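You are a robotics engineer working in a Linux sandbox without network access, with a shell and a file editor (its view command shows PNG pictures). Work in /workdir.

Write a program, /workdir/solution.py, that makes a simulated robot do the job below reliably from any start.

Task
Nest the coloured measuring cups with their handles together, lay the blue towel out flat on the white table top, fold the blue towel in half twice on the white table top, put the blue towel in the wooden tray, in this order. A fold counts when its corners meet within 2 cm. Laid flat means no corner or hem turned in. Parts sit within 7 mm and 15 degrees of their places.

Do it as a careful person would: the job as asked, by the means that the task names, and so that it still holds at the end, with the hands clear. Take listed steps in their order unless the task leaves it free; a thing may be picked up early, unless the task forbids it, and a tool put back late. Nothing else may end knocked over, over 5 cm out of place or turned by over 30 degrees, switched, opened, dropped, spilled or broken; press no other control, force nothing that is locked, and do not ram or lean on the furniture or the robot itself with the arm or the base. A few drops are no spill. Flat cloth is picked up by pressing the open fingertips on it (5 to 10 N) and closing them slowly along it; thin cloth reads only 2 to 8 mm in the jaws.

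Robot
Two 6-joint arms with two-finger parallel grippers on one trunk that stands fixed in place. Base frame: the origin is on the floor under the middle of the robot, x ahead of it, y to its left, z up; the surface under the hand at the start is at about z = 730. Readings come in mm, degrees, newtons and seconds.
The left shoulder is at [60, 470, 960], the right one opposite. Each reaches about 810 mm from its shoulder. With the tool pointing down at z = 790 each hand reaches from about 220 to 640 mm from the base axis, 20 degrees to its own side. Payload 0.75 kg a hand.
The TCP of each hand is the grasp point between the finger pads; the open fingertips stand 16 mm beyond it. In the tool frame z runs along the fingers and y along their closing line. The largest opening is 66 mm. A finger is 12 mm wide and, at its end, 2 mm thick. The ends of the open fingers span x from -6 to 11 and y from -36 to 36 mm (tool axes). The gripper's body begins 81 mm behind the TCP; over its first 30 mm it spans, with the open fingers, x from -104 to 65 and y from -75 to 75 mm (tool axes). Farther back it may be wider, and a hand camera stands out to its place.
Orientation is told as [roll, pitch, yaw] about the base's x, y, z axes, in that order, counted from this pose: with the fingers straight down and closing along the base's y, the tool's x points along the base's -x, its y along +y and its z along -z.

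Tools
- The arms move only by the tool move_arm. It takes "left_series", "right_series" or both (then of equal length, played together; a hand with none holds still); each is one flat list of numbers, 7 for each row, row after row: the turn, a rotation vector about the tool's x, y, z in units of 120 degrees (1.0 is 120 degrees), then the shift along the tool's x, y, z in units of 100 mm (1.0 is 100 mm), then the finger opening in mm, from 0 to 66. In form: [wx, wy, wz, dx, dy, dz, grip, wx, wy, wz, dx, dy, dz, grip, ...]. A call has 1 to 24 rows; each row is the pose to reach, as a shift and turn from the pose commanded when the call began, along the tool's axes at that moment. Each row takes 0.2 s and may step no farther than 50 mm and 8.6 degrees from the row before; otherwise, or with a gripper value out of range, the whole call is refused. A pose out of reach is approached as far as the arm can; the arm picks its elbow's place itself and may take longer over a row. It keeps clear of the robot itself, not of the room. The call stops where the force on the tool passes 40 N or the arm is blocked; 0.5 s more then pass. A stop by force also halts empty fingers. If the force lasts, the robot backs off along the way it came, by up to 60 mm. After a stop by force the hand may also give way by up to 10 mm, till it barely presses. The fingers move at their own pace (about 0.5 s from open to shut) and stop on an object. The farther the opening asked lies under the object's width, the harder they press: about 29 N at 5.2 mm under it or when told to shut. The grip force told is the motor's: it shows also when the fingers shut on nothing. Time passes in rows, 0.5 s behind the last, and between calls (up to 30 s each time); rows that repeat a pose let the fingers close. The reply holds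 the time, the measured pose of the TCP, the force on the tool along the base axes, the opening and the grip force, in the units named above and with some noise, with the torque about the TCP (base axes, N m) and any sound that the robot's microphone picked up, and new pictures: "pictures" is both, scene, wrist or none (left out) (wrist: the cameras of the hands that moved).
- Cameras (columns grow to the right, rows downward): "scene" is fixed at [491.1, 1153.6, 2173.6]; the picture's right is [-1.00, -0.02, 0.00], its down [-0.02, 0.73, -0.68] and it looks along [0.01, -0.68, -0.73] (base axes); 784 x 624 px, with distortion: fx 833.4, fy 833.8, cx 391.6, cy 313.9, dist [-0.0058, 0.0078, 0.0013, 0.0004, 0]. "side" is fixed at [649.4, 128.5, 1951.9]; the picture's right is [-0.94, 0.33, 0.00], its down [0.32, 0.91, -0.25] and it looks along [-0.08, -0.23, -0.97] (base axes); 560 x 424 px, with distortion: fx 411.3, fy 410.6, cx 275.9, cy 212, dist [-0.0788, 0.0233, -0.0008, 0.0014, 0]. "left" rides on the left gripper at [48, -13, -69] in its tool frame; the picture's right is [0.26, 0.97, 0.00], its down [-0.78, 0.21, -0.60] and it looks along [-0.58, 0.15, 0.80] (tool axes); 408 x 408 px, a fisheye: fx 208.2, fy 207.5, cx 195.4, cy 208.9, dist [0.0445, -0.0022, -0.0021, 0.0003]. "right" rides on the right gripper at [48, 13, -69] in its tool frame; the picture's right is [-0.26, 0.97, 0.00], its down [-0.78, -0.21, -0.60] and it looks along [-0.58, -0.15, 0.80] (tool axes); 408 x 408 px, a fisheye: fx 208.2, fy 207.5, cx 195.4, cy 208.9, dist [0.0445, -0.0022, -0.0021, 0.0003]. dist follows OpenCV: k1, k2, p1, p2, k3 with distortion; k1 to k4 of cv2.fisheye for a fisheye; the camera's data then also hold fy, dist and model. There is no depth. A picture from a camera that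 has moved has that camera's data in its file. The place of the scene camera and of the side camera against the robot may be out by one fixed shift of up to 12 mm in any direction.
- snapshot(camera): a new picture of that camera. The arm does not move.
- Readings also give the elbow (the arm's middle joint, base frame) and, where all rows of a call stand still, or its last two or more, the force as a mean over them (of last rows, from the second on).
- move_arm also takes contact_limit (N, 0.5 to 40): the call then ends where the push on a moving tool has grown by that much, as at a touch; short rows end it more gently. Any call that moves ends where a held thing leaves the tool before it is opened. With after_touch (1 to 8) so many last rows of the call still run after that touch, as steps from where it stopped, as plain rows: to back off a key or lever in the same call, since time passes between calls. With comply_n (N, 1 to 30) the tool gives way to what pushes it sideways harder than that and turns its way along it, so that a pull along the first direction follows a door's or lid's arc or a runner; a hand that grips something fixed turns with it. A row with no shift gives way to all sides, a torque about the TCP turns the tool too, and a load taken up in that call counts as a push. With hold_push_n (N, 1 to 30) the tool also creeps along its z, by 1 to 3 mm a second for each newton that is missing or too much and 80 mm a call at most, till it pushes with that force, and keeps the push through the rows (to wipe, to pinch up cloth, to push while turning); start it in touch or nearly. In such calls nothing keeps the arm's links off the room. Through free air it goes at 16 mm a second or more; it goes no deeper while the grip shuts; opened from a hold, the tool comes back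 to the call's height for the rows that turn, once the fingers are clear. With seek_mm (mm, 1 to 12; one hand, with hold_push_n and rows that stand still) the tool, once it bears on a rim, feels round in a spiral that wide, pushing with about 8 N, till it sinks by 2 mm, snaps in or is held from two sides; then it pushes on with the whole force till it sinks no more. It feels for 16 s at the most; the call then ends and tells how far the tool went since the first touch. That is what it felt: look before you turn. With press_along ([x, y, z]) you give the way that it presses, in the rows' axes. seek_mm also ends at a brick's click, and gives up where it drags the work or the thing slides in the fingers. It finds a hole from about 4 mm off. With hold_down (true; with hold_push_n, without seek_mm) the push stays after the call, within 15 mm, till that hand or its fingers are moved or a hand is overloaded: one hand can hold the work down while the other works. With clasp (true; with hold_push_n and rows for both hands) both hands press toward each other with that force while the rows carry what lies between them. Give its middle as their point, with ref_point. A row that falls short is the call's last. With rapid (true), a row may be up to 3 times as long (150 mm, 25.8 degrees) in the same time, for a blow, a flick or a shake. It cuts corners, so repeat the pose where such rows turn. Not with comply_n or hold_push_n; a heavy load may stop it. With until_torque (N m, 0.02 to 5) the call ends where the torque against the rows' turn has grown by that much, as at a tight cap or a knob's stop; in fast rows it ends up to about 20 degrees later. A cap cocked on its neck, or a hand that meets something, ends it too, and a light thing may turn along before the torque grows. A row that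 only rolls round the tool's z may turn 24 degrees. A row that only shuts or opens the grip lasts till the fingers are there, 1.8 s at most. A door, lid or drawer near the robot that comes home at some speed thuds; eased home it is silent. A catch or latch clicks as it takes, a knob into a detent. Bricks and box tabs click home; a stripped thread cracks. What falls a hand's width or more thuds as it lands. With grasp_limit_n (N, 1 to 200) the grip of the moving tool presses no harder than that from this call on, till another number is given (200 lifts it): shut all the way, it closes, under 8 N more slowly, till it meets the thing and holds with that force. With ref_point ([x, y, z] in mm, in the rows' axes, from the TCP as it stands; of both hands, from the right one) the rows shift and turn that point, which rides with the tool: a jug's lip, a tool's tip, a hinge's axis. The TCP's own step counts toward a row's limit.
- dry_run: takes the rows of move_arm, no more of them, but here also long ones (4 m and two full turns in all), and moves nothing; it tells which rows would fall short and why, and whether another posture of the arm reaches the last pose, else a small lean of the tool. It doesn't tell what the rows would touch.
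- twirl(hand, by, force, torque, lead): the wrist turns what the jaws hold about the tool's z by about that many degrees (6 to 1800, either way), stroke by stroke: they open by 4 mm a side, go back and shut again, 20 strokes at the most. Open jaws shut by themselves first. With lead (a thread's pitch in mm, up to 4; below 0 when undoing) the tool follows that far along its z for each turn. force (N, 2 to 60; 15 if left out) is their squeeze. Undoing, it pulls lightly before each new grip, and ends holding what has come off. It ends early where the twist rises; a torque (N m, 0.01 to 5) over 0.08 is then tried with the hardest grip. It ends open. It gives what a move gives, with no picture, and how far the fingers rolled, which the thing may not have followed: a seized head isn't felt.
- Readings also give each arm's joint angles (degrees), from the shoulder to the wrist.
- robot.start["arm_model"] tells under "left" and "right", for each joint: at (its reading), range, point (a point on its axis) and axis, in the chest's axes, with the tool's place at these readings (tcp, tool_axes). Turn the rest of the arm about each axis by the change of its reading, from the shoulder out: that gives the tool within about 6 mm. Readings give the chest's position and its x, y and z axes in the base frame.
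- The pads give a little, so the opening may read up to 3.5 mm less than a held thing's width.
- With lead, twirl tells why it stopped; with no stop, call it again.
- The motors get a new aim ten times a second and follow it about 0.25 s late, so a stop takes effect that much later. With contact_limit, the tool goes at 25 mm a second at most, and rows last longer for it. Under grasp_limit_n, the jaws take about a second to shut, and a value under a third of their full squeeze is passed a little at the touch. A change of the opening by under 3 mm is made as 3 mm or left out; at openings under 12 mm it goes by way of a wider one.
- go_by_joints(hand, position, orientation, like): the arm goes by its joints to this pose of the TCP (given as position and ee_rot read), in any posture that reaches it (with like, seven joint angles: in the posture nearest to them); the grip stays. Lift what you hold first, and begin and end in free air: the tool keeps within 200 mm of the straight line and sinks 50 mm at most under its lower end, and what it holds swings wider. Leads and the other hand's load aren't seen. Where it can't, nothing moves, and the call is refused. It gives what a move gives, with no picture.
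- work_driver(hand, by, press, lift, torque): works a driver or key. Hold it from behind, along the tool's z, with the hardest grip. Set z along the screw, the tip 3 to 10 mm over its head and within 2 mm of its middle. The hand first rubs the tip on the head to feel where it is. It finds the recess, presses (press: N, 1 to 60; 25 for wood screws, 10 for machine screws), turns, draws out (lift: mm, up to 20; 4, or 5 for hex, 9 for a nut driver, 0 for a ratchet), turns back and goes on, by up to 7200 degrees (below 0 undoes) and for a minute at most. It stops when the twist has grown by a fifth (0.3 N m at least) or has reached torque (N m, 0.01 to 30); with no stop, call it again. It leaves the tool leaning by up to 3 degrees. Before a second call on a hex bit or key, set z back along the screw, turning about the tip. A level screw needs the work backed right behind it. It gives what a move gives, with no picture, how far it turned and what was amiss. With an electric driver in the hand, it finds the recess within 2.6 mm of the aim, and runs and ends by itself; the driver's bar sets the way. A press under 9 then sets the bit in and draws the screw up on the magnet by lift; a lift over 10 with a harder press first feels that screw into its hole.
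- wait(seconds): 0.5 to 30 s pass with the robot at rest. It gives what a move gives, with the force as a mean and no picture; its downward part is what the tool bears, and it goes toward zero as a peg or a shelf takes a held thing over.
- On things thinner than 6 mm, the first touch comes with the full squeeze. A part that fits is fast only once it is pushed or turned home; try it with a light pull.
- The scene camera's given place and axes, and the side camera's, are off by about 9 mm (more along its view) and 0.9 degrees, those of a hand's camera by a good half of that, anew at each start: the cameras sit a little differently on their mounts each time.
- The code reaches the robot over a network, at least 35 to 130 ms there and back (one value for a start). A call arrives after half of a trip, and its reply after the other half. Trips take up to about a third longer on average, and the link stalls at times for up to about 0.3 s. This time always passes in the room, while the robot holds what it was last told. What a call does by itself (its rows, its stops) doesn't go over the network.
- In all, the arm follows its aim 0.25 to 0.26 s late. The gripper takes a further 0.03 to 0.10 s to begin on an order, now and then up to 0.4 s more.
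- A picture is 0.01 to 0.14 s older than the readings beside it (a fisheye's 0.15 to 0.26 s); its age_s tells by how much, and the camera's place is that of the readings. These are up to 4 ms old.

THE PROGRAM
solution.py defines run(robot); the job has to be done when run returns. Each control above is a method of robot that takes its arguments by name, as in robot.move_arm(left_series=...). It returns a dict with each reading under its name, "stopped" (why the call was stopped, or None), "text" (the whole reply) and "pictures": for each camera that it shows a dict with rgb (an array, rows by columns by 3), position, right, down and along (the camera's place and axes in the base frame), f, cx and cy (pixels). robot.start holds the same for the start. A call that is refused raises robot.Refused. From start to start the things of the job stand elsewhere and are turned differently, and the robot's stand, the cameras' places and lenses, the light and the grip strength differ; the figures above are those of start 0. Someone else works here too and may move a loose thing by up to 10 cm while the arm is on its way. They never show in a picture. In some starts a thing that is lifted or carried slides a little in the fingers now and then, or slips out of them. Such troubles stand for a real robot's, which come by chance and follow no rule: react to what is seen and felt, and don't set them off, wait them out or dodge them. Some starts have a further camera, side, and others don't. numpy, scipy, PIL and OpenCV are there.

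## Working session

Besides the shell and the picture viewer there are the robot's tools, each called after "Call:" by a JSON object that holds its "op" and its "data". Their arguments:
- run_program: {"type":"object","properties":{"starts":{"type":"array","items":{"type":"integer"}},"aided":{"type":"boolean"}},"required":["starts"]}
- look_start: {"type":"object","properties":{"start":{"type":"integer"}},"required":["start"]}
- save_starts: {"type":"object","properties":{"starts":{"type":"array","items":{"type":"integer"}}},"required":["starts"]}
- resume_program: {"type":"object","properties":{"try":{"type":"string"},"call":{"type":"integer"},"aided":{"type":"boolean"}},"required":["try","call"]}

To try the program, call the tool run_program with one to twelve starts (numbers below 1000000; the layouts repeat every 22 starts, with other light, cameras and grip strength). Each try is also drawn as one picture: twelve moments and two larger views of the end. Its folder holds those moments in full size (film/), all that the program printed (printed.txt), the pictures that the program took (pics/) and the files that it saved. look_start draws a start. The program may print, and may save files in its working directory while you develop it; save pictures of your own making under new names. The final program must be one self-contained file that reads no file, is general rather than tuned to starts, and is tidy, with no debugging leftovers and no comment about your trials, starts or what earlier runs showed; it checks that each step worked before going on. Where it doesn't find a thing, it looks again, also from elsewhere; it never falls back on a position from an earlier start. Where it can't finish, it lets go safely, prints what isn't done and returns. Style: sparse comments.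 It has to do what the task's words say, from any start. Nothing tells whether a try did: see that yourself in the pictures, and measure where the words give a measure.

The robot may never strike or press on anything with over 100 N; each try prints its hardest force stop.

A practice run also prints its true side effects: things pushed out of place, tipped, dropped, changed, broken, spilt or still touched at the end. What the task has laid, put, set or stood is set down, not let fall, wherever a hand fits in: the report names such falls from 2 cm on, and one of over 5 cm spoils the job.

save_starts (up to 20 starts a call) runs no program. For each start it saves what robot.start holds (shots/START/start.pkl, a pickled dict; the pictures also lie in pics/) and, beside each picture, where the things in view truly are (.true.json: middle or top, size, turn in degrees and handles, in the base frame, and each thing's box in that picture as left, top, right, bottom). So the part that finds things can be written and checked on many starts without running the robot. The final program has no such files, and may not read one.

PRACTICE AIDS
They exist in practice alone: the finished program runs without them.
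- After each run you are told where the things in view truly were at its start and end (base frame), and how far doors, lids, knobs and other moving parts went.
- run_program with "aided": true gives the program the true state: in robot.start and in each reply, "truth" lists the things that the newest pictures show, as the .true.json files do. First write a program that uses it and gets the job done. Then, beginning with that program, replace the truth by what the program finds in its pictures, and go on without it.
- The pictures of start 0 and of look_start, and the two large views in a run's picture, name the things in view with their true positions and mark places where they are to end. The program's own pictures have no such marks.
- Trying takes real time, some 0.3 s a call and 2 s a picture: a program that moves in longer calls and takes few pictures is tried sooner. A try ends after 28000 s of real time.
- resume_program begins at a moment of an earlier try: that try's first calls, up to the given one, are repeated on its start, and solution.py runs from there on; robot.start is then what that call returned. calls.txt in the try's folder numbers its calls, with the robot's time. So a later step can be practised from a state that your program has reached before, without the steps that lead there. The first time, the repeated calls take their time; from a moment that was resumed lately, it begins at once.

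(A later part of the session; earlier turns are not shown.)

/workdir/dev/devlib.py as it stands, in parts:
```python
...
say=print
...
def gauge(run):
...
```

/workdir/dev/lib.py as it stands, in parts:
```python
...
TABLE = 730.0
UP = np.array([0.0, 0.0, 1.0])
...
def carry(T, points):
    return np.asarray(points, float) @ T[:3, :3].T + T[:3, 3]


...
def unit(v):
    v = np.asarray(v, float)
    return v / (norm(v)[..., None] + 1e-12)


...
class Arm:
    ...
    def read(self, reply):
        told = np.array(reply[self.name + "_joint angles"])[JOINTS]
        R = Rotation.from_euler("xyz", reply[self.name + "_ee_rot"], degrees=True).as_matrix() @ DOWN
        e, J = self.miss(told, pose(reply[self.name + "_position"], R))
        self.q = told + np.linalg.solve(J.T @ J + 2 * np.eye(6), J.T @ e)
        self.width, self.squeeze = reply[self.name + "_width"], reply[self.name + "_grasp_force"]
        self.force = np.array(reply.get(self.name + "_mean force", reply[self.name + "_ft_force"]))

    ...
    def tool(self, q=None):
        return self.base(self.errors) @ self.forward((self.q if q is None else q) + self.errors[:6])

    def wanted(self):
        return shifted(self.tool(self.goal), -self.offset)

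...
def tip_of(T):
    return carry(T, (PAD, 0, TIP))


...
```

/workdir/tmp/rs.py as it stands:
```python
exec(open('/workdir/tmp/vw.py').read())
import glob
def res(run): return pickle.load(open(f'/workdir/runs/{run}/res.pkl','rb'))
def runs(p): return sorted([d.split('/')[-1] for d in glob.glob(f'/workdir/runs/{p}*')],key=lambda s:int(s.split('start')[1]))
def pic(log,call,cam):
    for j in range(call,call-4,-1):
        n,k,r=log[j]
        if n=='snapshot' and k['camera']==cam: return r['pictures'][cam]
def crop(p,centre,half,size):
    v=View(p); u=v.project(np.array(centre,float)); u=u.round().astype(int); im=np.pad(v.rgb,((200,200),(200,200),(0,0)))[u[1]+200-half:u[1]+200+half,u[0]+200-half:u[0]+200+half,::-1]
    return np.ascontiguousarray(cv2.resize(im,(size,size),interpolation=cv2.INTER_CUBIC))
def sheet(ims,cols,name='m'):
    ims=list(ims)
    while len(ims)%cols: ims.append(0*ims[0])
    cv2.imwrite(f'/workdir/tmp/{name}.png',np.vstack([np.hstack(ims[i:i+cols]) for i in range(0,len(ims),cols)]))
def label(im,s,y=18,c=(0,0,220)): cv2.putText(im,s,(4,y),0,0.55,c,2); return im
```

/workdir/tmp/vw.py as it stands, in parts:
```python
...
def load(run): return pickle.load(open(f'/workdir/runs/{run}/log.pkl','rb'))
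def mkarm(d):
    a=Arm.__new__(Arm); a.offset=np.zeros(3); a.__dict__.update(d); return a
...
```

```bash
cd /workdir && for r in 028 033 036 039 040 041; do echo "=== $r"; awk '/^def run/{f=1} f' runs/${r}_start0/solution.py | cut -c1-260 | tail -28; grep -v '^\s*$' runs/${r}_start0/printed.txt | grep -E 'meet|call' | cut -c1-170 | head -14; done
```

```text
=== 028
def pair(rig,x,w,z,yc,yl=-45,yr=45): return outstretched(rig.left,np.array([x,yc+w/2,z]),yl),outstretched(rig.right,np.array([x,yc-w/2,z]),yr)
def look2(rig,x=360,yc=-100):
    L,R=rig.arms; L.grip=R.grip=OPEN; run2(rig,[(hand_pose((x,yc+140,960),-45,8),hand_pose((x,yc-140,960),45,8))]); rig.note(rig.robot.wait(seconds=0.5))
    return [rig.robot.snapshot(camera=n) for n in ('left','right')]

def shots(rig,*names):
    rig.note(rig.robot.wait(seconds=0.5))
    for n in names: rig.robot.snapshot(camera=n)
def meets(c): print('   meet 0-3',(c[0]-c[3]).round(),'1-2',(c[1]-c[2]).round(),'0-1',(c[0]-c[1]).round(),'3-2',(c[3]-c[2]).round())

def run(robot):
    rec=Rec(robot)
    try:
        rig=resume(rec,'025_start0',427); G=gauge('010_start0'); L,R=rig.arms
        c=tw(rec,G,'c'); c[:,2]=TABLE; mid={L:(c[0]+c[3])/2+(0,-22,0),R:(c[1]+c[2])/2+(0,22,0)}; yaw={L:-90,R:90}
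        P={a:fingertips(mid[a],yaw[a]) for a in mid}
        hover(rig,P); alight(rig,P,50); report(rig); rub(rig,P,0); report(rig)
        def way(pts,**k): rig.follow({a:[fingertips(np.array([x,mid[a][1],TABLE+z]),yaw[a],lean,0) for x,z,lean in pts] for a in P},**k)
        way([(430,10,0),(430,40,0),(440,110,0),(480,150,10)],step=20); report(rig); shots(rig,'left','right','scene'); meets(tw(rec,G,'top'))
        way([(470,125,10),(440,105,15),(400,80,25),(350,35,35),(315,10,40)],step=15); report(rig); shots(rig,'left','right','scene'); meets(tw(rec,G,'down'))
        rig.fingers([L,R],16); meets(tw(rec,G,'open'))
        rig.follow({a:[shifted(a.wanted(),(-30,0,12)),shifted(a.wanted(),(-50,0,70))] for a in P},step=15)
        look2(rig,330); c=tw(rec,G,'released'); meets(c)
        m=c.mean(0)-(72,0,0); m[2]=TABLE; P={R:fingertips(m,0)}; park(rig,L)
        hover(rig,P); alight(rig,P,60); report(rig); rub(rig,P,0); report(rig); shots(rig,'right')
        rig.move(R,shifted(P[R],UP*10),shifted(P[R],UP*80),step=15); shots(rig,'right','scene'); meets(tw(rec,G,'lifting'))
        rig.move(R,shifted(P[R],UP*220),step=20); report(rig); shots(rig,'right','scene'); meets(tw(rec,G,'up'))
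    finally: rec.save()
c call 428 [[570, 119, 731], [577, -309, 731], [284, -315, 734], [279, 116, 731]] open 1.0 top 738.0 
top call 438 [[482, 120, 768], [488, -307, 758], [484, -312, 756], [475, 119, 768]] open 0.11 top 912.0 
   meet 0-3 [7. 1. 0.] 1-2 [4. 5. 2.] 0-1 [ -6. 427.  10.] 3-2 [ -9. 431.  12.]
down call 444 [[446, 121, 732], [448, -313, 732], [447, -314, 731], [441, 121, 731]] open 0.49 top 768.0 
   meet 0-3 [5. 0. 1.] 1-2 [1. 1. 1.] 0-1 [ -2. 434.   0.] 3-2 [ -6. 435.   0.]
open call 446 [[447, 120, 732], [449, -312, 732], [447, -314, 731], [442, 121, 731]] open 0.5 top 758.0 
   meet 0-3 [ 5. -1.  1.] 1-2 [2. 2. 1.] 0-1 [ -2. 432.   0.] 3-2 [ -5. 435.   0.]
released call 452 [[447, 120, 732], [449, -312, 732], [447, -314, 731], [442, 121, 731]] open 0.52 top 744.0 
   meet 0-3 [ 5. -1.  1.] 1-2 [2. 2. 1.] 0-1 [ -2. 432.   0.] 3-2 [ -5. 435.   0.]
Traceback (most recent call last):
=== 033
        T=pose(p)@pose((0,0,0),turn(-roll*heading(beta)))@pose(-p)@T
        while p[2]>TABLE+5 and strain(a,T)>565: T=pose(p)@pose((0,0,0),turn(heading(bearing(p-a.shoulder)-90)))@pose(-p)@T
        out[a]=T
    return out
def bar_path(rig,seq,**k): rig.follow({a:[s[a] for s in seq] for a in rig.arms},**k)

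def run(robot):
    rec=Rec(robot)
    try:
        rig=resume(rec,'025_start0',427); G=gauge('010_start0'); L,R=rig.arms
        c=tw(rec,G,'c'); c[:,2]=TABLE; m=c.mean(0); b=bearing(c[0]+c[3]-c[1]-c[2]); w=386
        B=lambda p,z,b,roll: bar_poses(rig,at(p,TABLE+z),b,w,roll,(0,0),(0,0))
        P=B(m,0,b,0); hover(rig,P); alight(rig,P,50); rub(rig,P,0); report(rig)
        b2=78; d=heading(b2-90); F=np.array([410,-85,0])-73*d
        bar_path(rig,[B(m,10,b,0),B(m,40,b,0),B(m,110,b,0),B(F+185*d,150,b2,10)],step=20)
        bar_path(rig,[B(F+s*d,z,b2,r) for s,z,r in((175,125,10),(145,105,15),(105,80,20),(55,35,25),(20,10,28))],step=15); report(rig)
        rig.fingers([L,R],22); rig.follow({a:[shifted(a.wanted(),-15*d+UP*15),shifted(a.wanted(),-25*d+UP*70)] for a in P},step=15)
        look2(rig,360); c=tw(rec,G,'released'); meets(c); c[:,2]=TABLE
        b=bearing(c[0]+c[3]-c[1]-c[2])+90; m=c.mean(0)+71*heading(b); w=120; print(b,m)
        B=lambda p,z,b,roll,l=(32,6): bar_poses(rig,at(p,TABLE+z),b,w,roll,l,(0,180))
        P=B(m,0,b,0); print([strain(a,T) for a,T in P.items()]); hover(rig,P); alight(rig,P,66); report(rig); rub(rig,P,0,3); report(rig); shots(rig,'left','right'); d=tw(rec,G,'shut'); print('   moved',(d-c).round().tolist())
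        bar_path(rig,[B(m,10,b,0),B(m,80,b,0)],step=15); report(rig); shots(rig,'left','right','scene'); meets(tw(rec,G,'lifting'))
        d=heading(45); E=np.array([400,-100,0])
        bar_path(rig,[B(m,230,b,0),B(E+225*d,225,135,25,(32,8))],step=20); report(rig); shots(rig,'left','right','scene'); meets(tw(rec,G,'up'))
        bar_path(rig,[B(E+s*d,z,135,r,(32,8)) for s,z,r in((220,190,25),(195,165,25),(135,140,25),(60,70,25),(0,12,28))],step=15); report(rig); shots(rig,'left','right','scene'); meets(tw(rec,G,'down'))
        rig.fingers([L,R],30); rig.follow({a:[shifted(a.wanted(),-20*d+UP*15),shifted(a.wanted(),-30*d+UP*70)] for a in P},step=15)
        look2(rig,400,-40); meets(tw(rec,G,'released'))
    finally: rec.save()
c call 428 [[570, 119, 731], [577, -309, 731], [284, -315, 734], [279, 116, 731]] open 1.0 top 738.0 
released call 440 [[530, 111, 732], [442, -312, 732], [439, -313, 731], [527, 113, 731]] open 0.52 top 743.0 
   meet 0-3 [ 3. -2.  1.] 1-2 [3. 1. 1.] 0-1 [ 88. 423.   0.] 3-2 [ 88. 426.   0.]
shut call 447 [[532, 82, 731], [443, -294, 732], [440, -295, 731], [527, 87, 731]] open 0.47 top 751.0 
lifting call 453 [[534, 42, 731], [446, -264, 732], [443, -265, 731], [527, 51, 731]] open 0.4 top 828.0 
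   meet 0-3 [ 7. -9.  0.] 1-2 [3. 1. 1.] 0-1 [ 87. 306.  -1.] 3-2 [ 83. 316.   0.]
up call 459 [[618, -3, 776], [601, 12, 753], [538, 33, 731], [546, 69, 731]] open 0.08 top 969.0 
   meet 0-3 [ 72. -72.  45.] 1-2 [ 63. -21.  22.] 0-1 [ 17. -15.  23.] 3-2 [ 8. 36.  0.]
down call 465 [[594, -33, 731], [525, -22, 731], [545, 37, 731], [543, 69, 746]] open 0.3 top 761.0 
   meet 0-3 [  51. -102.  -15.] 1-2 [-20. -59.   0.] 0-1 [ 69. -11.   0.] 3-2 [-2. 32. 15.]
released call 472 [[594, -33, 731], [525, -22, 731], [545, 37, 731], [543, 69, 747]] open 0.31 top 761.0 
   meet 0-3 [  51. -102.  -16.] 1-2 [-20. -59.   0.] 0-1 [ 69. -11.   0.] 3-2 [-2. 32. 16.]
=== 036
    return out
def bar_path(rig,seq,**k): rig.follow({a:[s[a] for s in seq] for a in rig.arms},**k)

def run(robot):
    rec=Rec(robot)
    try:
        rig=resume(rec,'025_start0',415); G=gauge('010_start0'); L,R=rig.arms
        w=norm(tip_of(L.wanted())-tip_of(R.wanted())); th=8; d=heading(-th); n=heading(90-th); H=np.array([440,-90,0])-146*d
        def pr(s,z): return [outstretched(a,H+s*d+k*w/2*n+UP*(TABLE+z),-k*45-th) for a,k in ((L,1),(R,-1))]
        run2(rig,[pr(375,310)]); run2(rig,[pr(*p) for p in ((369,255),(349,242),(279,235),(159,135),(54,30),(41,3))],step=20)
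        rub(rig,{L:shifted(L.wanted(),-25*heading(-45-th)),R:shifted(R.wanted(),-25*heading(45-th))},55,5); rise(rig,[L,R])
        c=tw(rec,G,'flat'); sides(c); c[:,2]=TABLE
        m=c.mean(0); b=bearing(c[2]+c[3]-c[0]-c[1]); w=252
        B=lambda p,z,b,roll,l: bar_poses(rig,at(p,TABLE+z),b,w,roll,l,(0,0))
        l=(33,-28); P=B(m,0,b,0,l); hover(rig,P); alight(rig,P,50); rub(rig,P,0); report(rig); e=tw(rec,G,'shut'); print('   moved',(e-c).round().tolist())
        b2=82; d=heading(b2-90); F=np.array([335,-72,0]); l2=(10,-5)
        bar_path(rig,[B(m,10,b,0,l),B(m,40,b,0,l),B(m,215,b,0,l),B(F+190*d,230,125,10,(25,-15)),B(F+275*d,225,b2,15,l2)],step=20); report(rig); meets(tw(rec,G,'up'))
        bar_path(rig,[B(F+s*d,z,b2,r,l2) for s,z,r in((255,202,15),(215,190,15),(185,173,15),(140,140,20),(70,70,25),(20,10,28))],step=15); report(rig)
        rig.fingers([L,R],22); rig.follow({a:[shifted(a.wanted(),-15*d+UP*15),shifted(a.wanted(),-25*d+UP*70)] for a in P},step=15)
        look2(rig,400,-70); c=tw(rec,G,'released'); meets(c); c[:,2]=TABLE
        b=bearing(c[2]+c[3]-c[0]-c[1])+90; m=c.mean(0)+107*heading(b); w=175; print(b,m)
        l=(33,-22); P=B(m,0,b,0,l); print([strain(a,T) for a,T in P.items()]); hover(rig,P); alight(rig,P,66); rub(rig,P,0,3.5); report(rig); e=tw(rec,G,'shut'); print('   moved',(e-c).round().tolist()); shots(rig,'left','right')
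        b2=120; d=heading(b2-90); F=np.array([365,-80,0]); l2=(22,-5)
        bar_path(rig,[B(m,10,b,0,l),B(m,40,b,0,l),B(m,145,b,0,l),B(F+205*d,150,b2,15,l2)],step=20); report(rig); meets(tw(rec,G,'up')); shots(rig,'scene')
        bar_path(rig,[B(F+s*d,z,b2,r,l2) for s,z,r in((185,126,15),(145,113,15),(115,96,18),(70,62,25),(20,12,28))],step=15); report(rig)
        rig.fingers([L,R],26); rig.follow({a:[shifted(a.wanted(),-18*d+UP*15),shifted(a.wanted(),-30*d+UP*70)] for a in P},step=15)
        look2(rig,400,-50); c=tw(rec,G,'released'); meets(c)
    finally: rec.save()
flat call 421 [[612, 110, 731], [554, -319, 732], [262, -277, 734], [323, 145, 731]] open 1.0 top 738.0 
shut call 425 [[616, 87, 731], [557, -298, 731], [266, -257, 734], [326, 128, 731]] open 0.91 top 749.0 
up call 428 [[598, -253, 754], [596, -257, 755], [635, 28, 751], [668, 26, 762]] open 0.09 top 966.0 
   meet 0-3 [ -70. -279.   -8.] 1-2 [ -39. -285.    4.] 0-1 [ 2.  4. -1.] 3-2 [33. -2. 11.]
released call 437 [[535, -250, 733], [530, -249, 731], [569, 43, 731], [573, 41, 735]] open 0.52 top 744.0 
   meet 0-3 [ -38. -291.   -2.] 1-2 [ -39. -292.    0.] 0-1 [ 5. -1.  2.] 3-2 [ 4. -2.  4.]
shut call 444 [[539, -232, 733], [535, -231, 731], [567, 23, 731], [571, 20, 734]] open 0.45 top 754.0 
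up call 449 [[585, -78, 751], [584, -75, 752], [601, -66, 752], [613, -53, 761]] open 0.07 top 895.0 
   meet 0-3 [-28. -25. -10.] 1-2 [-17.  -9.   0.] 0-1 [ 1. -3. -1.] 3-2 [12. 13.  9.]
released call 459 [[544, -101, 731], [546, -94, 732], [549, -92, 733], [548, -96, 737]] open 0.27 top 747.0 
   meet 0-3 [-4. -5. -6.] 1-2 [-3. -2. -1.] 0-1 [-2. -7. -1.] 3-2 [-1. -4.  4.]
=== 039
    return T
def stroke(rig,arm,poses,grips,push):
    goals=[arm.goal]
    for T in poses: goals.append(arm.solve(T,goals[-1]))
    arm.way=np.zeros(6)
    rig.send({arm:arm.aims(goals[:1],push/2)+arm.aims(goals[:1]*2+goals[1:],push)},{arm:np.r_[[arm.grip]*3,grips]},landed=True)
def scoop_pose(pin,d,yaw,w,stack=4.5,top=20):
    r=min(top,math.degrees(math.asin(min(1,stack/max(w,1))))); c,s=math.cos(math.radians(r)),math.sin(math.radians(r))
    p=pin-w*c*d+w/2*(c*d+s*UP)
    return hand_pose(p,yaw,r,bearing(d))@pose((-PAD,0,-TIP))

def run(robot):
    rec=Rec(robot)
    try:
        rig=resume(rec,'036_start0',459); G=gauge('010_start0'); L,R=rig.arms
        c=tw(rec,G,'c'); d=heading(30); E=at(c.mean(0),TABLE)-140*d+107*heading(120); park(rig,L)
        pin=E+54*d; P={R:scoop_pose(pin,d,-60,66)}
        hover(rig,P); alight(rig,P,66); shots(rig,'right'); ws=np.linspace(66,0,14)[1:]
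        stroke(rig,R,[shifted(scoop_pose(pin,d,-60,max(w,6)),UP*2) for w in ws],ws,4); report(rig); shots(rig,'right'); e=tw(rec,G,'shut'); print('   moved',(e-c).round().tolist())
        def way(pts,**k): rig.move(R,*[easy(R,fingertips(at(p,TABLE+z),yaw,lean,yaw+90)) for p,z,yaw,lean in pts],**k)
        E=pin; T=carry(G,(555,-499,0)); n=heading(87); Z=T-73*n
        way([(E,12,-60,20),(E-10*d,50,-60,20)],step=15); report(rig); shots(rig,'right','scene'); meets(tw(rec,G,'up'))
        way([(E+(-35,-40,0),70,-40,20),(E+(-30,-110,0),80,-10,20),(E+(20,-190,0),90,15,20),(Z+235*n-20*heading(0),100,12,20)],step=20); shots(rig,'right','scene'); meets(tw(rec,G,'before'))
        way([(Z+190*n,110,0,20),(Z+110*n,100,-3,20)],step=20); shots(rig,'right','scene'); meets(tw(rec,G,'over'))
        way([(Z+s*n,z+6,-3,r) for s,z,r in ((75,60,15),(52,14,12),(50,6,10))],step=15); report(rig); shots(rig,'right','scene'); meets(tw(rec,G,'down'))
        rig.fingers([R],40,10); rig.move(R,shifted(R.wanted(),-10*n+UP*20),shifted(R.wanted(),-10*n+UP*70),step=15)
        R.grip=OPEN; way([(T-40*heading(0),200,0,0)]); shots(rig,'right'); c=tw(rec,G,'released'); meets(c)
    finally: rec.save()
c call 460 [[544, -101, 731], [546, -94, 732], [549, -92, 733], [548, -96, 737]] open 0.27 top 747.0 
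shut call 469 [[549, -103, 731], [552, -97, 732], [555, -96, 733], [550, -99, 737]] open 0.23 top 770.0 
up call 474 [[534, -105, 731], [537, -98, 732], [541, -97, 733], [531, -107, 737]] open 0.21 top 814.0 
   meet 0-3 [ 3.  2. -6.] 1-2 [-4. -1. -1.] 0-1 [-3. -7. -1.] 3-2 [-10. -10.   4.]
before call 479 [[623, -298, 731], [620, -291, 732], [623, -289, 733], [620, -309, 734]] open 0.13 top 867.0 
   meet 0-3 [ 3. 11. -3.] 1-2 [-3. -2. -1.] 0-1 [ 3. -7. -1.] 3-2 [ -3. -20.   1.]
over call 484 [[633, -374, 750], [639, -376, 761], [646, -375, 761], [650, -403, 762]] open 0.17 top 865.0 
   meet 0-3 [-17.  29. -12.] 1-2 [-7. -1.  0.] 0-1 [ -6.   2. -11.] 3-2 [  4. -28.   1.]
down call 489 [[623, -396, 750], [627, -398, 746], [629, -397, 748], [646, -423, 742]] open 0.21 top 784.0 
   meet 0-3 [-23.  27.   8.] 1-2 [-2. -1. -2.] 0-1 [-4.  2.  4.] 3-2 [ 17. -26.  -6.]
released call 495 [[619, -396, 750], [626, -397, 744], [633, -397, 745], [648, -423, 739]] open 0.22 top 782.0 
   meet 0-3 [-29.  27.  11.] 1-2 [-7. -0. -1.] 0-1 [-7.  1.  6.] 3-2 [ 15. -26.  -6.]
=== 040
    while p[2]>TABLE+5 and strain(a,T)>565: T=pose(p)@pose((0,0,0),turn(heading(bearing(p-a.shoulder)-90)))@pose(-p)@T
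    return T
def stroke(rig,arm,poses,grips,push):
    goals=[arm.goal]
    for T in poses: goals.append(arm.solve(T,goals[-1]))
    arm.way=np.zeros(6)
    rig.send({arm:arm.aims(goals[:1],push/2)+arm.aims(goals[:1]*2+goals[1:],push)},{arm:np.r_[[arm.grip]*3,grips]},landed=True)
def scoop_pose(pin,d,yaw,w,stack=4.5,top=20,lean=0):
    r=min(top,math.degrees(math.asin(min(1,stack/max(w,1))))); c,s=math.cos(math.radians(r)),math.sin(math.radians(r))
    p=pin-w*c*d+w/2*(c*d+s*UP)
    return pose(p,turn(r*heading(bearing(d)-90)))@pose((0,0,-TABLE))@fingertips(UP*TABLE,yaw,lean)

def run(robot):
    rec=Rec(robot)
    try:
        rig=resume(rec,'036_start0',459); G=gauge('010_start0'); L,R=rig.arms
        c=tw(rec,G,'c'); d=heading(165); O=at(c.mean(0),TABLE); park(rig,L)
        pin=O+50*d; P={R:scoop_pose(pin,d,75,66,lean=28)}
        hover(rig,P); alight(rig,P,66); shots(rig,'right'); ws=np.linspace(66,0,14)[1:]
        stroke(rig,R,[shifted(scoop_pose(pin,d,75,max(w,6),top=12,lean=28),UP*2) for w in ws],ws,4); report(rig); shots(rig,'right'); e=tw(rec,G,'shut'); print('   moved',(e-c).round().tolist())
        def way(pts,**k): rig.move(R,*[easy(R,fingertips(at(p,TABLE+z),yaw,lean,yaw+90)) for p,z,yaw,lean in pts],**k)
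        E=pin; T=carry(G,(555,-499,0)); n=heading(33); S=T+140*n
        way([(E,12,75,10),(E+10*d,60,75,5),(E+60*d,170,75,0),(E+70*d+(0,-30,0),250,70,0)],step=20); report(rig); shots(rig,'right','scene'); meets(tw(rec,G,'up'))
        way([(S,270,-50,0)],step=25); shots(rig,'right','scene'); meets(tw(rec,G,'over'))
        way([(S-s*n,z+6,-50,r) for s,z,r in ((0,225,0),(15,207,5),(50,193,10),(100,158,15),(165,85,22),(222,10,28))],step=15); report(rig); shots(rig,'right','scene'); meets(tw(rec,G,'down'))
        rig.fingers([R],30,10); rig.move(R,shifted(R.wanted(),-15*n+UP*20),shifted(R.wanted(),-20*n+UP*70),step=15)
        R.grip=OPEN; way([(T-40*heading(0),200,0,0)]); shots(rig,'right'); c=tw(rec,G,'released'); meets(c)
    finally: rec.save()
c call 460 [[544, -101, 731], [546, -94, 732], [549, -92, 733], [548, -96, 737]] open 0.27 top 747.0 
shut call 469 [[503, -91, 737], [505, -84, 736], [506, -84, 744], [506, -90, 749]] open 0.25 top 764.0 
up call 474 [[430, -101, 982], [432, -95, 978], [433, -92, 986], [432, -95, 994]] open 0.11 top 1008.0 
   meet 0-3 [ -2.  -6. -12.] 1-2 [-1. -3. -8.] 0-1 [-2. -6.  4.] 3-2 [-1. -3.  8.]
over call 479 [[661, -418, 1000], [667, -422, 997], [666, -426, 1005], [664, -427, 1013]] open 0.12 top 1026.0 
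   meet 0-3 [ -3.   9. -13.] 1-2 [ 1.  4. -8.] 0-1 [-6.  4.  3.] 3-2 [-2. -1.  8.]
down call 485 [[478, -536, 752], [484, -539, 748], [484, -546, 755], [482, -549, 762]] open 0.24 top 777.0 
   meet 0-3 [ -4.  13. -10.] 1-2 [-0.  7. -7.] 0-1 [-6.  3.  4.] 3-2 [-2. -3.  7.]
released call 491 [[469, -548, 746], [478, -551, 740], [466, -569, 748], [463, -568, 748]] open 0.25 top 761.0 
   meet 0-3 [ 6. 20. -2.] 1-2 [12. 18. -8.] 0-1 [-9.  3.  6.] 3-2 [-3.  1.  0.]
=== 041
    while p[2]>TABLE+5 and strain(a,T)>565: T=pose(p)@pose((0,0,0),turn(heading(bearing(p-a.shoulder)-90)))@pose(-p)@T
    return T
def stroke(rig,arm,poses,grips,push):
    goals=[arm.goal]
    for T in poses: goals.append(arm.solve(T,goals[-1]))
    arm.way=np.zeros(6)
    rig.send({arm:arm.aims(goals[:1],push/2)+arm.aims(goals[:1]*2+goals[1:],push)},{arm:np.r_[[arm.grip]*3,grips]},landed=True)
def scoop_pose(pin,d,yaw,w,stack=4.5,top=20,lean=0):
    r=min(top,math.degrees(math.asin(min(1,stack/max(w,1))))); c,s=math.cos(math.radians(r)),math.sin(math.radians(r))
    p=pin-w*c*d+w/2*(c*d+s*UP)
    return pose(p,turn(r*heading(bearing(d)-90)))@pose((0,0,-TABLE))@fingertips(UP*TABLE,yaw,lean)

def run(robot):
    rec=Rec(robot)
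    try:
        rig=resume(rec,'036_start0',459); G=gauge('010_start0'); L,R=rig.arms
        c=tw(rec,G,'c'); d=heading(-10); O=at(c.mean(0),TABLE)-140*heading(30)+211*heading(120); park(rig,L)
        pin=O+45*d; P={R:scoop_pose(pin,d,-100,66,lean=-8)}
        hover(rig,P); alight(rig,P,66); shots(rig,'right'); ws=np.linspace(66,0,14)[1:]
        stroke(rig,R,[shifted(scoop_pose(pin,d,-100,max(w,6),top=18,lean=-8),UP*2) for w in ws],ws,4); report(rig); shots(rig,'right'); e=tw(rec,G,'shut'); print('   moved',(e-c).round().tolist())
        def way(pts,**k): rig.move(R,*[easy(R,fingertips(at(p,TABLE+z),yaw,lean,yaw+90)) for p,z,yaw,lean in pts],**k)
        E=pin; T=carry(G,(555,-499,0)); n=heading(33); S=T+140*n; d=heading(-26)
        way([(E,12,-100,15),(E+10*d,60,-100,5),(E+60*d,170,-100,0),(E+90*d,250,-100,0)],step=20); report(rig); shots(rig,'right','scene'); meets(tw(rec,G,'up'))
        way([(S,270,-45,0)],step=25); shots(rig,'right','scene'); meets(tw(rec,G,'over'))
        way([(S-s*n,z+6,-45,r) for s,z,r in ((0,232,0),(15,212,5),(50,198,10),(100,163,15),(170,88,22),(232,10,28))],step=15); report(rig); shots(rig,'right','scene'); meets(tw(rec,G,'down'))
        rig.fingers([R],30,10); rig.move(R,shifted(R.wanted(),-15*n+UP*20),shifted(R.wanted(),-20*n+UP*70),step=15)
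        R.grip=OPEN; way([(T-40*heading(0),200,0,0)]); shots(rig,'right'); c=tw(rec,G,'released'); meets(c)
    finally: rec.save()
c call 460 [[544, -101, 731], [546, -94, 732], [549, -92, 733], [548, -96, 737]] open 0.27 top 747.0 
shut call 469 [[542, -100, 731], [544, -93, 732], [547, -91, 733], [546, -94, 737]] open 0.24 top 756.0 
up call 474 [[426, -56, 758], [445, -48, 753], [489, -18, 770], [489, -34, 769]] open 0.1 top 994.0 
   meet 0-3 [-63. -22. -11.] 1-2 [-44. -30. -17.] 0-1 [-19.  -8.   5.] 3-2 [  0. -16.  -1.]
over call 479 [[676, -493, 799], [681, -473, 788], [699, -419, 795], [705, -434, 801]] open 0.1 top 1025.0 
   meet 0-3 [-29. -59.  -2.] 1-2 [-18. -54.  -7.] 0-1 [ -5. -20.  11.] 3-2 [  6. -15.   6.]
down call 485 [[659, -495, 737], [671, -464, 737], [635, -419, 741], [645, -433, 744]] open 0.22 top 786.0 
   meet 0-3 [ 14. -62.  -7.] 1-2 [ 36. -45.  -4.] 0-1 [-12. -31.   0.] 3-2 [ 10. -14.   3.]
released call 491 [[659, -495, 737], [671, -464, 737], [635, -419, 737], [645, -432, 742]] open 0.23 top 787.0 
   meet 0-3 [ 14. -63.  -5.] 1-2 [ 36. -45.   0.] 0-1 [-12. -31.   0.] 3-2 [ 10. -13.   5.]
```

```bash
cd /workdir && cat > tmp/a.py <<'EOF'
exec(open('/workdir/tmp/rs.py').read())
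ims=[]
I=lambda c:(np.array(c)-[0,0,TABLE]).round().astype(int).tolist()
for r in runs('054'):
    R=res(r); log=None; cur=None; G=gauge(r)
    for i,x in enumerate(R):
        if x['label']=='scan': S=x
        if x['label'] in('fold1','fold2'): cur=x; c0=carry(G,S['truth']['own_corners']); o=np.argsort(-c0[:,1]); S0=S
        if x['label']=='shut' and cur['label']=='fold2' and R[i+1]['label']=='hanging':
            log=log or load(r); say(r[9:],'before',I(c0[o]),'w',x['w'])
            for y in R[i+1:i+4]:
                t=y.get('truth') or y['o']
                if t: say('     ',y['label'],I(carry(G,t['own_corners'])[o]),[I(t) for t in y.get('tips',[])],y.get('w',''))
                elif y['label']=='trouble': say('     ',y['e'][:80])
                if y['label']=='scan': break
            y=R[i+1]; ims.append(label(crop(pic(log,y['call'],'scene'),(y['tips'][0]+y['tips'][1])/2-UP*50,85,380),r[9:]))
sheet(ims,4)
EOF
python3 tmp/a.py | grep -v flaws
```

```text
44 before [[582, 77, 1], [584, 60, 3], [519, -210, 1], [516, -211, 2]] w [3.1, 5.3]
      hanging [[556, 119, 14], [569, 112, 44], [559, 113, 14], [552, 97, 11]] [[376, 119, 152], [540, 82, 145]] [3.1, 5.0]
      move stopped: out of reach
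      scan [[549, 52, 6], [556, 25, 8], [551, 45, 2], [552, 36, 1]] [] 
45 before [[587, 108, 1], [591, 87, 1], [522, -166, 14], [523, -179, 23]] w [4.8, 4.1]
      hanging [[540, 67, 1], [561, 91, 18], [553, 81, 25], [559, 76, 27]] [[377, 120, 145], [538, 84, 139]] [3.3, 3.7]
      move stopped: out of reach
      scan [[544, 52, 1], [555, 65, 1], [544, 41, 4], [548, 33, 1]] [] 
46 before [[572, 90, 1], [576, 70, 11], [520, -199, 4], [528, -207, 13]] w [6.4, 5.6]
      hanging [[544, 92, 14], [549, 101, 34], [543, 73, 14], [568, 55, 46]] [[380, 117, 145], [535, 84, 142]] [3.6, 4.8]
      landed [[533, 56, 3], [541, 27, 12], [525, 55, 1], [548, -1, 2]] [[348, -44, 16], [501, -75, 16]] [3.6, 4.8]
      scan [[532, 57, 4], [541, 31, 12], [523, 55, 1], [547, -1, 2]] [] 
53 before [[571, 100, 2], [573, 90, 5], [513, -175, 1], [528, -202, 1]] w [2.9, 3.6]
      hanging [[554, 85, 1], [568, 129, 24], [553, 99, 35], [567, 83, 34]] [[375, 120, 144], [539, 84, 142]] [2.9, 3.6]
      move stopped: out of reach
      scan [[546, 52, 1], [556, 66, 4], [528, 31, 4], [552, 16, 4]] [] 
54 before [[572, 92, 5], [576, 86, 5], [517, -179, 1], [532, -206, 1]] w [7.6, 2.5]
      hanging [[479, 102, 7], [545, 108, 17], [381, 13, 1], [548, 63, 13]] [[381, 117, 152], [535, 83, 146]] [5.3, 2.3]
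      landed [[470, 109, 1], [532, 50, 12], [377, 6, 1], [536, 48, 10]] [[349, -42, 19], [501, -77, 13]] [5.5, 2.3]
      scan [[469, 110, 1], [530, 49, 12], [377, 6, 1], [536, 48, 10]] [] 
57 before [[575, 80, 1], [578, 75, 5], [508, -187, 1], [538, -212, 1]] w [6.4, 4.0]
      hanging [[537, 53, 1], [567, 90, 20], [531, 84, 44], [563, 70, 40]] [[377, 105, 147], [540, 69, 143]] [3.6, 3.6]
      move stopped: out of reach
      scan [[541, 44, 1], [558, 30, 17], [517, 3, 4], [548, -3, 1]] [] 
61 before [[573, 99, 1], [576, 94, 1], [530, -196, 1], [535, -197, 4]] w [7.6, 3.3]
      hanging [[492, 100, 2], [553, 107, 19], [429, -12, 1], [549, 35, 51]] [[375, 118, 146], [539, 83, 143]] [4.3, 2.6]
      landed [[478, 106, 1], [535, 51, 1], [429, -31, 1], [540, 0, 1]] [[343, -43, 16], [507, -76, 14]] [4.6, 2.6]
      move stopped: out of reach
62 before [[580, 72, 2], [577, 48, 1], [521, -203, 4], [510, -213, 1]] w [4.6, 5.3]
      hanging [[568, 106, 10], [568, 99, 48], [564, 69, 38], [550, 87, 7]] [[375, 120, 147], [539, 85, 143]] [4.6, 4.1]
      move stopped: out of reach
      scan [[560, 54, 2], [554, 17, 4], [551, 17, 1], [542, 57, 1]] [] 
63 before [[574, 93, 7], [573, 88, 1], [537, -182, 9], [526, -207, 1]] w [3.2, 3.8]
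      hanging [[563, 86, 53], [533, 86, 20], [525, 64, 29], [524, 81, 7]] [[378, 118, 166], [537, 87, 144]] [3.2, 3.5]
      landed [[547, 20, 6], [520, 48, 9], [505, 8, 1], [514, 21, 1]] [[347, -47, 39], [505, -75, 12]] [3.2, 3.5]
      scan [[547, 9, 8], [522, 39, 15], [506, 3, 1], [515, 17, 1]] [] 
```

View /workdir/tmp/m.png

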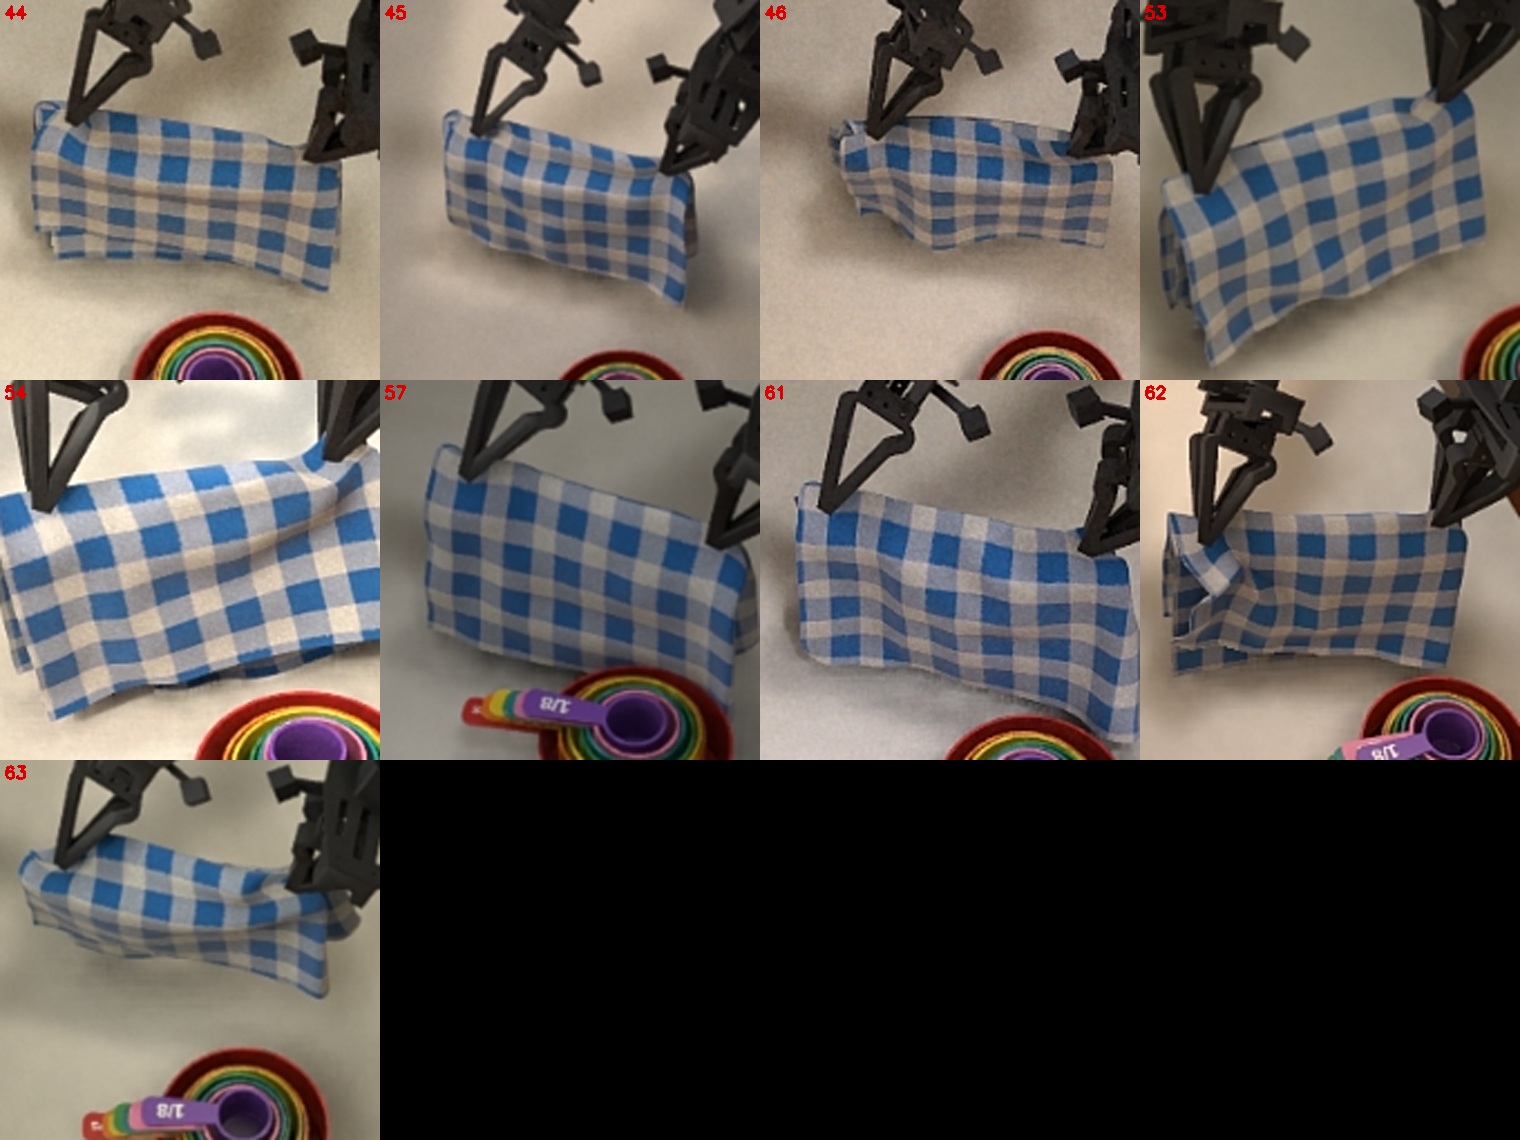

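```bash
cd /workdir && cat > tmp/a.py <<'EOF'
exec(open('/workdir/tmp/rs.py').read())
for r in runs('054'):
    R=res(r); log=None; cur=None; G=gauge(r); top=None
    for i,x in enumerate(R):
        if x['label']=='scan': S=x
        if x['label'] in('fold1','fold2'):
            cur=x; c0=carry(G,S['truth']['own_corners'])
            if x['label']=='fold1': o=sorted(range(4),key=lambda k:(c0[k,0]>c0[:,0].mean(),-c0[k,1]))  # top L, bottom L, top R, bottom R
        if x['label']=='shut' and x['o']:
            log=log or load(r); c=carry(G,x['o']['own_corners']); d=(c-c0)[o]
            j=x['call']
            while log[j][0]!='wait': j-=1
            A=[mkarm(a) for a in log[j][2]['arms']]; k=j
            while not(log[k][0]=='move_arm' and log[k][1].get('grasp_limit_n') is None): k-=1
            f0=[log[k][2][n+'_ft_force'][2] for n in('left','right')]; f=[log[j][2].get(n+'_mean force')[2] for n in('left','right')]
            say(r[9:],cur['label'],'dy',d[:,1].round(),'w',x['w'],'z-want',[round((a.tool()-a.wanted())[2,3],1) for a in A],'fz',np.round(f0),np.round(f),'top',x['o']['top_z']-730)
EOF
python3 tmp/a.py | grep -v flaws
```

```text
44 fold1 dy [-20.  18. -14.  24.] w [2.8, 2.5] z-want [np.float64(0.6), np.float64(0.1)] fz [2. 4.] [ 9. 11.] top 19.0
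44 fold2 dy [-19. -13.  22.  23.] w [13.6, 9.6] z-want [np.float64(-0.0), np.float64(1.5)] fz [3. 4.] [10.  8.] top 23.0
44 fold2 dy [-29. -14.  22.  23.] w [13.6, 5.0] z-want [np.float64(-0.0), np.float64(1.4)] fz [4. 3.] [10.  7.] top 22.0
44 fold2 dy [-33. -17.  18.  18.] w [3.1, 5.3] z-want [np.float64(0.2), np.float64(1.2)] fz [4. 2.] [ 3. 10.] top 28.0
45 fold1 dy [-23.  24. -14.  25.] w [3.0, 3.0] z-want [np.float64(0.8), np.float64(0.2)] fz [5. 5.] [13.  9.] top 19.0
45 fold2 dy [-26. -15.  33.  31.] w [6.3, 11.8] z-want [np.float64(0.3), np.float64(1.7)] fz [2. 4.] [8. 9.] top 28.0
45 fold2 dy [-25.  -9.  32.  31.] w [8.1, 8.9] z-want [np.float64(-0.1), np.float64(1.7)] fz [4. 4.] [8. 9.] top 29.0
45 fold2 dy [ -7. -12.  29.  30.] w [3.0, 11.5] z-want [np.float64(0.4), np.float64(1.8)] fz [3. 3.] [7. 8.] top 27.0
45 fold2 dy [ -7. -13.  30.  30.] w [3.3, 11.1] z-want [np.float64(0.3), np.float64(1.7)] fz [4. 6.] [ 8. 11.] top 26.0
45 fold2 dy [-24. -23.  24.  23.] w [5.2, 11.5] z-want [np.float64(0.1), np.float64(1.7)] fz [4. 3.] [ 8. 10.] top 25.0
45 fold2 dy [-14. -13.  32.  31.] w [4.8, 4.1] z-want [np.float64(0.2), np.float64(1.8)] fz [4. 7.] [ 8. 11.] top 28.0
46 fold1 dy [-20.  20. -23.  17.] w [3.2, 2.4] z-want [np.float64(-0.2), np.float64(-1.1)] fz [2. 2.] [12.  9.] top 19.0
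46 fold2 dy [-29. -20.  21.  19.] w [9.2, 12.4] z-want [np.float64(-0.6), np.float64(0.7)] fz [2. 3.] [7. 7.] top 30.0
46 fold2 dy [-34. -28.  24.  14.] w [6.4, 5.6] z-want [np.float64(-0.7), np.float64(0.6)] fz [3. 3.] [7. 9.] top 31.0
53 fold1 dy [-23.  10. -14.  26.] w [3.4, 2.9] z-want [np.float64(1.1), np.float64(1.1)] fz [3. 6.] [ 9. 10.] top 19.0
53 fold2 dy [-18.  -6.  38.  31.] w [2.9, 3.6] z-want [np.float64(0.1), np.float64(2.5)] fz [5. 5.] [ 8. 10.] top 38.0
54 fold1 dy [-27.  18. -16.  20.] w [2.9, 2.7] z-want [np.float64(1.2), np.float64(0.6)] fz [3. 4.] [9. 9.] top 19.0
54 fold2 dy [-12.   6.  24.  13.] w [7.6, 2.5] z-want [np.float64(0.1), np.float64(2.1)] fz [4. 5.] [5. 7.] top 26.0
57 fold1 dy [-24.  21. -18.  21.] w [2.8, 2.8] z-want [np.float64(0.7), np.float64(0.0)] fz [3. 2.] [8. 9.] top 26.0
57 fold2 dy [-23. -12.  28.  26.] w [6.4, 4.0] z-want [np.float64(0.5), np.float64(1.3)] fz [4. 4.] [7. 9.] top 25.0
58 fold1 dy [-26.  18. -25.  18.] w [3.0, 2.2] z-want [np.float64(0.6), np.float64(-0.4)] fz [4. 2.] [10.  9.] top 19.0
58 fold2 dy [-28. -16.  31.  24.] w [4.4, 12.6] z-want [np.float64(-0.1), np.float64(1.3)] fz [3. 4.] [7. 9.] top 25.0
58 fold2 dy [-17. -22.  22.  18.] w [4.8, 12.9] z-want [np.float64(-0.5), np.float64(1.3)] fz [3. 1.] [7. 9.] top 27.0
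58 fold2 dy [-24. -20.  21.  21.] w [5.2, 13.7] z-want [np.float64(0.1), np.float64(1.6)] fz [4. 4.] [4. 7.] top 27.0
61 fold1 dy [-19.  19. -18.  25.] w [4.0, 3.0] z-want [np.float64(0.2), np.float64(-0.1)] fz [4. 4.] [12.  9.] top 18.0
61 fold2 dy [-26. -15.  41.  21.] w [7.6, 3.3] z-want [np.float64(-0.5), np.float64(1.6)] fz [4. 4.] [ 7. 10.] top 26.0
62 fold1 dy [-20.  20. -15.  29.] w [2.8, 2.8] z-want [np.float64(1.2), np.float64(0.4)] fz [2. 4.] [ 8. 12.] top 19.0
62 fold2 dy [-41. -29.  16.  14.] w [13.3, 6.9] z-want [np.float64(0.7), np.float64(2.2)] fz [4. 2.] [8. 8.] top 25.0
62 fold2 dy [-20. -25.  23.  14.] w [12.2, 9.2] z-want [np.float64(0.7), np.float64(1.9)] fz [6. 5.] [ 8. 10.] top 29.0
62 fold2 dy [-18. -15.  36.  25.] w [4.6, 5.3] z-want [np.float64(0.7), np.float64(1.7)] fz [4. 5.] [ 6. 10.] top 34.0
63 fold1 dy [-17.  22. -21.  22.] w [2.6, 4.9] z-want [np.float64(0.5), np.float64(0.5)] fz [5. 3.] [12. 11.] top 19.0
63 fold2 dy [-28. -23.  44.  32.] w [3.2, 3.8] z-want [np.float64(0.5), np.float64(2.0)] fz [5. 5.] [1. 9.] top 31.0
```

```bash
cd /workdir && cat > tmp/a.py <<'EOF'
exec(open('/workdir/tmp/rs.py').read())
for r in runs('054'):
    R=res(r); log=None; cur=None; G=gauge(r); top=None; n2=0
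    for i,x in enumerate(R):
        if x['label']=='scan': S=x
        if x['label']=='crease': C=x
        if x['label'] in('fold1','fold2'):
            cur=x; c0=carry(G,S['truth']['own_corners'])
            if x['label']=='fold1': o=sorted(range(4),key=lambda k:(c0[k,0]>c0[:,0].mean(),-c0[k,1]))  # top L, bottom L, top R, bottom R
        if x['label']=='shut' and x['o']:
            log=log or load(r); c=carry(G,x['o']['own_corners']); d=(c-c0)[o]
            j=x['call']
            while log[j][0]!='wait': j-=1
            k=j
            while not(log[k][0]=='move_arm' and log[k][1].get('grasp_limit_n') is None): k-=1
            al=unit(C['ends'][1]-C['ends'][0]); n=np.cross(UP,al)
            out=[]
            for h,name in enumerate(('left','right')):
                rolls=[];ys=[]
                for m in (k,k+1,j):
                    a=mkarm(log[m][2]['arms'][h]); a.read(log[m][2]); T=a.tool(); y=T[:3,1]*np.sign(T[:3,1]@n); rolls.append(math.degrees(math.asin(y[2]))); ys.append((tip_of(T)-C['ends'][h])@n)
                out.append(f"{name[0]} roll {np.round(rolls,1)} y {np.round(ys,1)}")
            dn=d@n
            asym=[dn[0]+dn[1],dn[2]+dn[3]] if cur['label']=='fold1' else [dn[0]+dn[2],dn[1]+dn[3]]
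            n2+=cur['label']=='fold2'
            if n2<3: say(r[14:],cur['label'],'asym',np.round(asym),*out,'calls',j-k)
EOF
python3 tmp/a.py | grep -v flaws
```

```text
 fold1 asym [-2. 11.] l roll [ 0.1 -0.  -0.2] y [-1.9 -2.  -2.2] r roll [0.4 0.2 0.3] y [2.  3.7 3.6] calls 3
 fold2 asym [ 2. 10.] l roll [-0.1  0.5  0.2] y [2.4 1.8 1.8] r roll [0.4 0.5 0.4] y [1.  3.7 3.7] calls 3
 fold2 asym [-6.  9.] l roll [0.1 0.2 0.2] y [1.1 1.3 1.4] r roll [0.2 0.2 0.5] y [0.  2.2 2.6] calls 3
 fold1 asym [ 1. 11.] l roll [-0.3 -0.1 -0.2] y [ 0.2 -0.  -0.3] r roll [-0.1 -0.   0.2] y [0.5 2.4 2.5] calls 3
 fold2 asym [ 7. 17.] l roll [-0.1  0.1 -0. ] y [1.2 1.5 1.5] r roll [0.  0.4 0.4] y [-1.3  2.   1.8] calls 3
 fold2 asym [ 8. 22.] l roll [-0.2 -0.4 -0.3] y [-0.7 -1.6 -1.2] r roll [0.2 0.2 0.4] y [1.1 3.6 3.7] calls 3
 fold1 asym [-0. -6.] l roll [0.1 0.2 0.3] y [-0.8  0.3  1.6] r roll [ 0.2 -0.1 -0.1] y [ 0.6 -0.1  0.1] calls 3
 fold2 asym [-8. -1.] l roll [-0.7 -0.6 -0.3] y [-1.7 -0.5 -0.1] r roll [0.2 0.2 0.4] y [0.2 0.4 1. ] calls 5
 fold2 asym [ -8. -13.] l roll [-0.4 -0.6 -0.5] y [-1.6 -0.5 -0.3] r roll [ 0.2 -0.   0.1] y [-1.2 -0.2 -0. ] calls 5
 fold1 asym [-12.  13.] l roll [ 0.  -0.2 -0.2] y [-1.2 -3.7 -4. ] r roll [0.1 0.5 0.6] y [1.1 2.  1.9] calls 3
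 fold2 asym [21. 26.] l roll [-0.2 -0.6 -0.6] y [-0.4 -3.5 -3.7] r roll [0.2 0.4 0.4] y [1.6 4.1 4.1] calls 3
 fold1 asym [-9.  4.] l roll [-0.2 -0.2 -0.2] y [-1.9 -2.5 -2.3] r roll [0.3 0.2 0.3] y [1.2 1.  1.4] calls 3
 fold2 asym [11. 16.] l roll [-0.3 -0.2 -0.1] y [-1.2 -1.8 -0.6] r roll [0.3 0.1 0.2] y [ 1.4 -0.3  0.6] calls 6
 fold1 asym [-3.  3.] l roll [-0.  -0.3 -0.5] y [-0.3 -2.  -2.2] r roll [ 0.2 -0.  -0. ] y [1.9 2.1 1.9] calls 3
 fold2 asym [ 6. 15.] l roll [-0.3 -0.3 -0.4] y [-0.5 -0.8 -1.1] r roll [0.2 0.2 0.2] y [-0.3  0.9  0.9] calls 3
 fold1 asym [-8. -7.] l roll [-0.4 -0.1 -0.2] y [-0.9 -0.7 -1.7] r roll [ 0.  -0.2 -0.1] y [-0.6 -1.1 -0.7] calls 3
 fold2 asym [4. 9.] l roll [-0.3 -0.7 -0.4] y [-0.7 -1.4 -0.6] r roll [0.2 0.1 0.3] y [0.8 2.7 3.3] calls 5
 fold2 asym [ 5. -5.] l roll [ 0.1 -0.3 -0.5] y [ 0.2 -0.6 -0.5] r roll [ 0.  -0.2 -0.2] y [ 0.1 -0.1 -0.2] calls 6
 fold1 asym [0. 7.] l roll [-0.3 -0.2 -0.3] y [-0.2  0.9  0.8] r roll [0.3 0.3 0.2] y [1.2 3.1 2.5] calls 3
 fold2 asym [16.  6.] l roll [-0.4 -0.2 -0.3] y [-0.9 -1.8 -1.9] r roll [0.6 0.8 0.8] y [1.5 1.3 2.3] calls 3
 fold1 asym [ 1. 15.] l roll [-0.6 -0.5 -0.6] y [-3.1 -2.2 -2.6] r roll [0.3 0.3 0.3] y [3.4 3.9 4.4] calls 3
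 fold2 asym [-26. -15.] l roll [-0.6 -0.3 -0.6] y [-1.3 -1.1 -1.2] r roll [ 0.  -0.1 -0.2] y [-0.6  0.  -0.1] calls 3
 fold2 asym [  3. -11.] l roll [-0.1  0.2  0.1] y [1.3 1.7 1.8] r roll [ 0.2 -0.  -0.1] y [ 0.1  0.1 -1.1] calls 5
 fold1 asym [5. 2.] l roll [0.1 0.2 0.4] y [-0.8 -0.7 -0.8] r roll [0.5 0.3 0.3] y [1.7 1.2 0.9] calls 3
 fold2 asym [17. 10.] l roll [-0.  -0.1 -0. ] y [ 0.1 -0.2  0.8] r roll [0.6 0.2 0.4] y [1.2 4.6 4.6] calls 5
```

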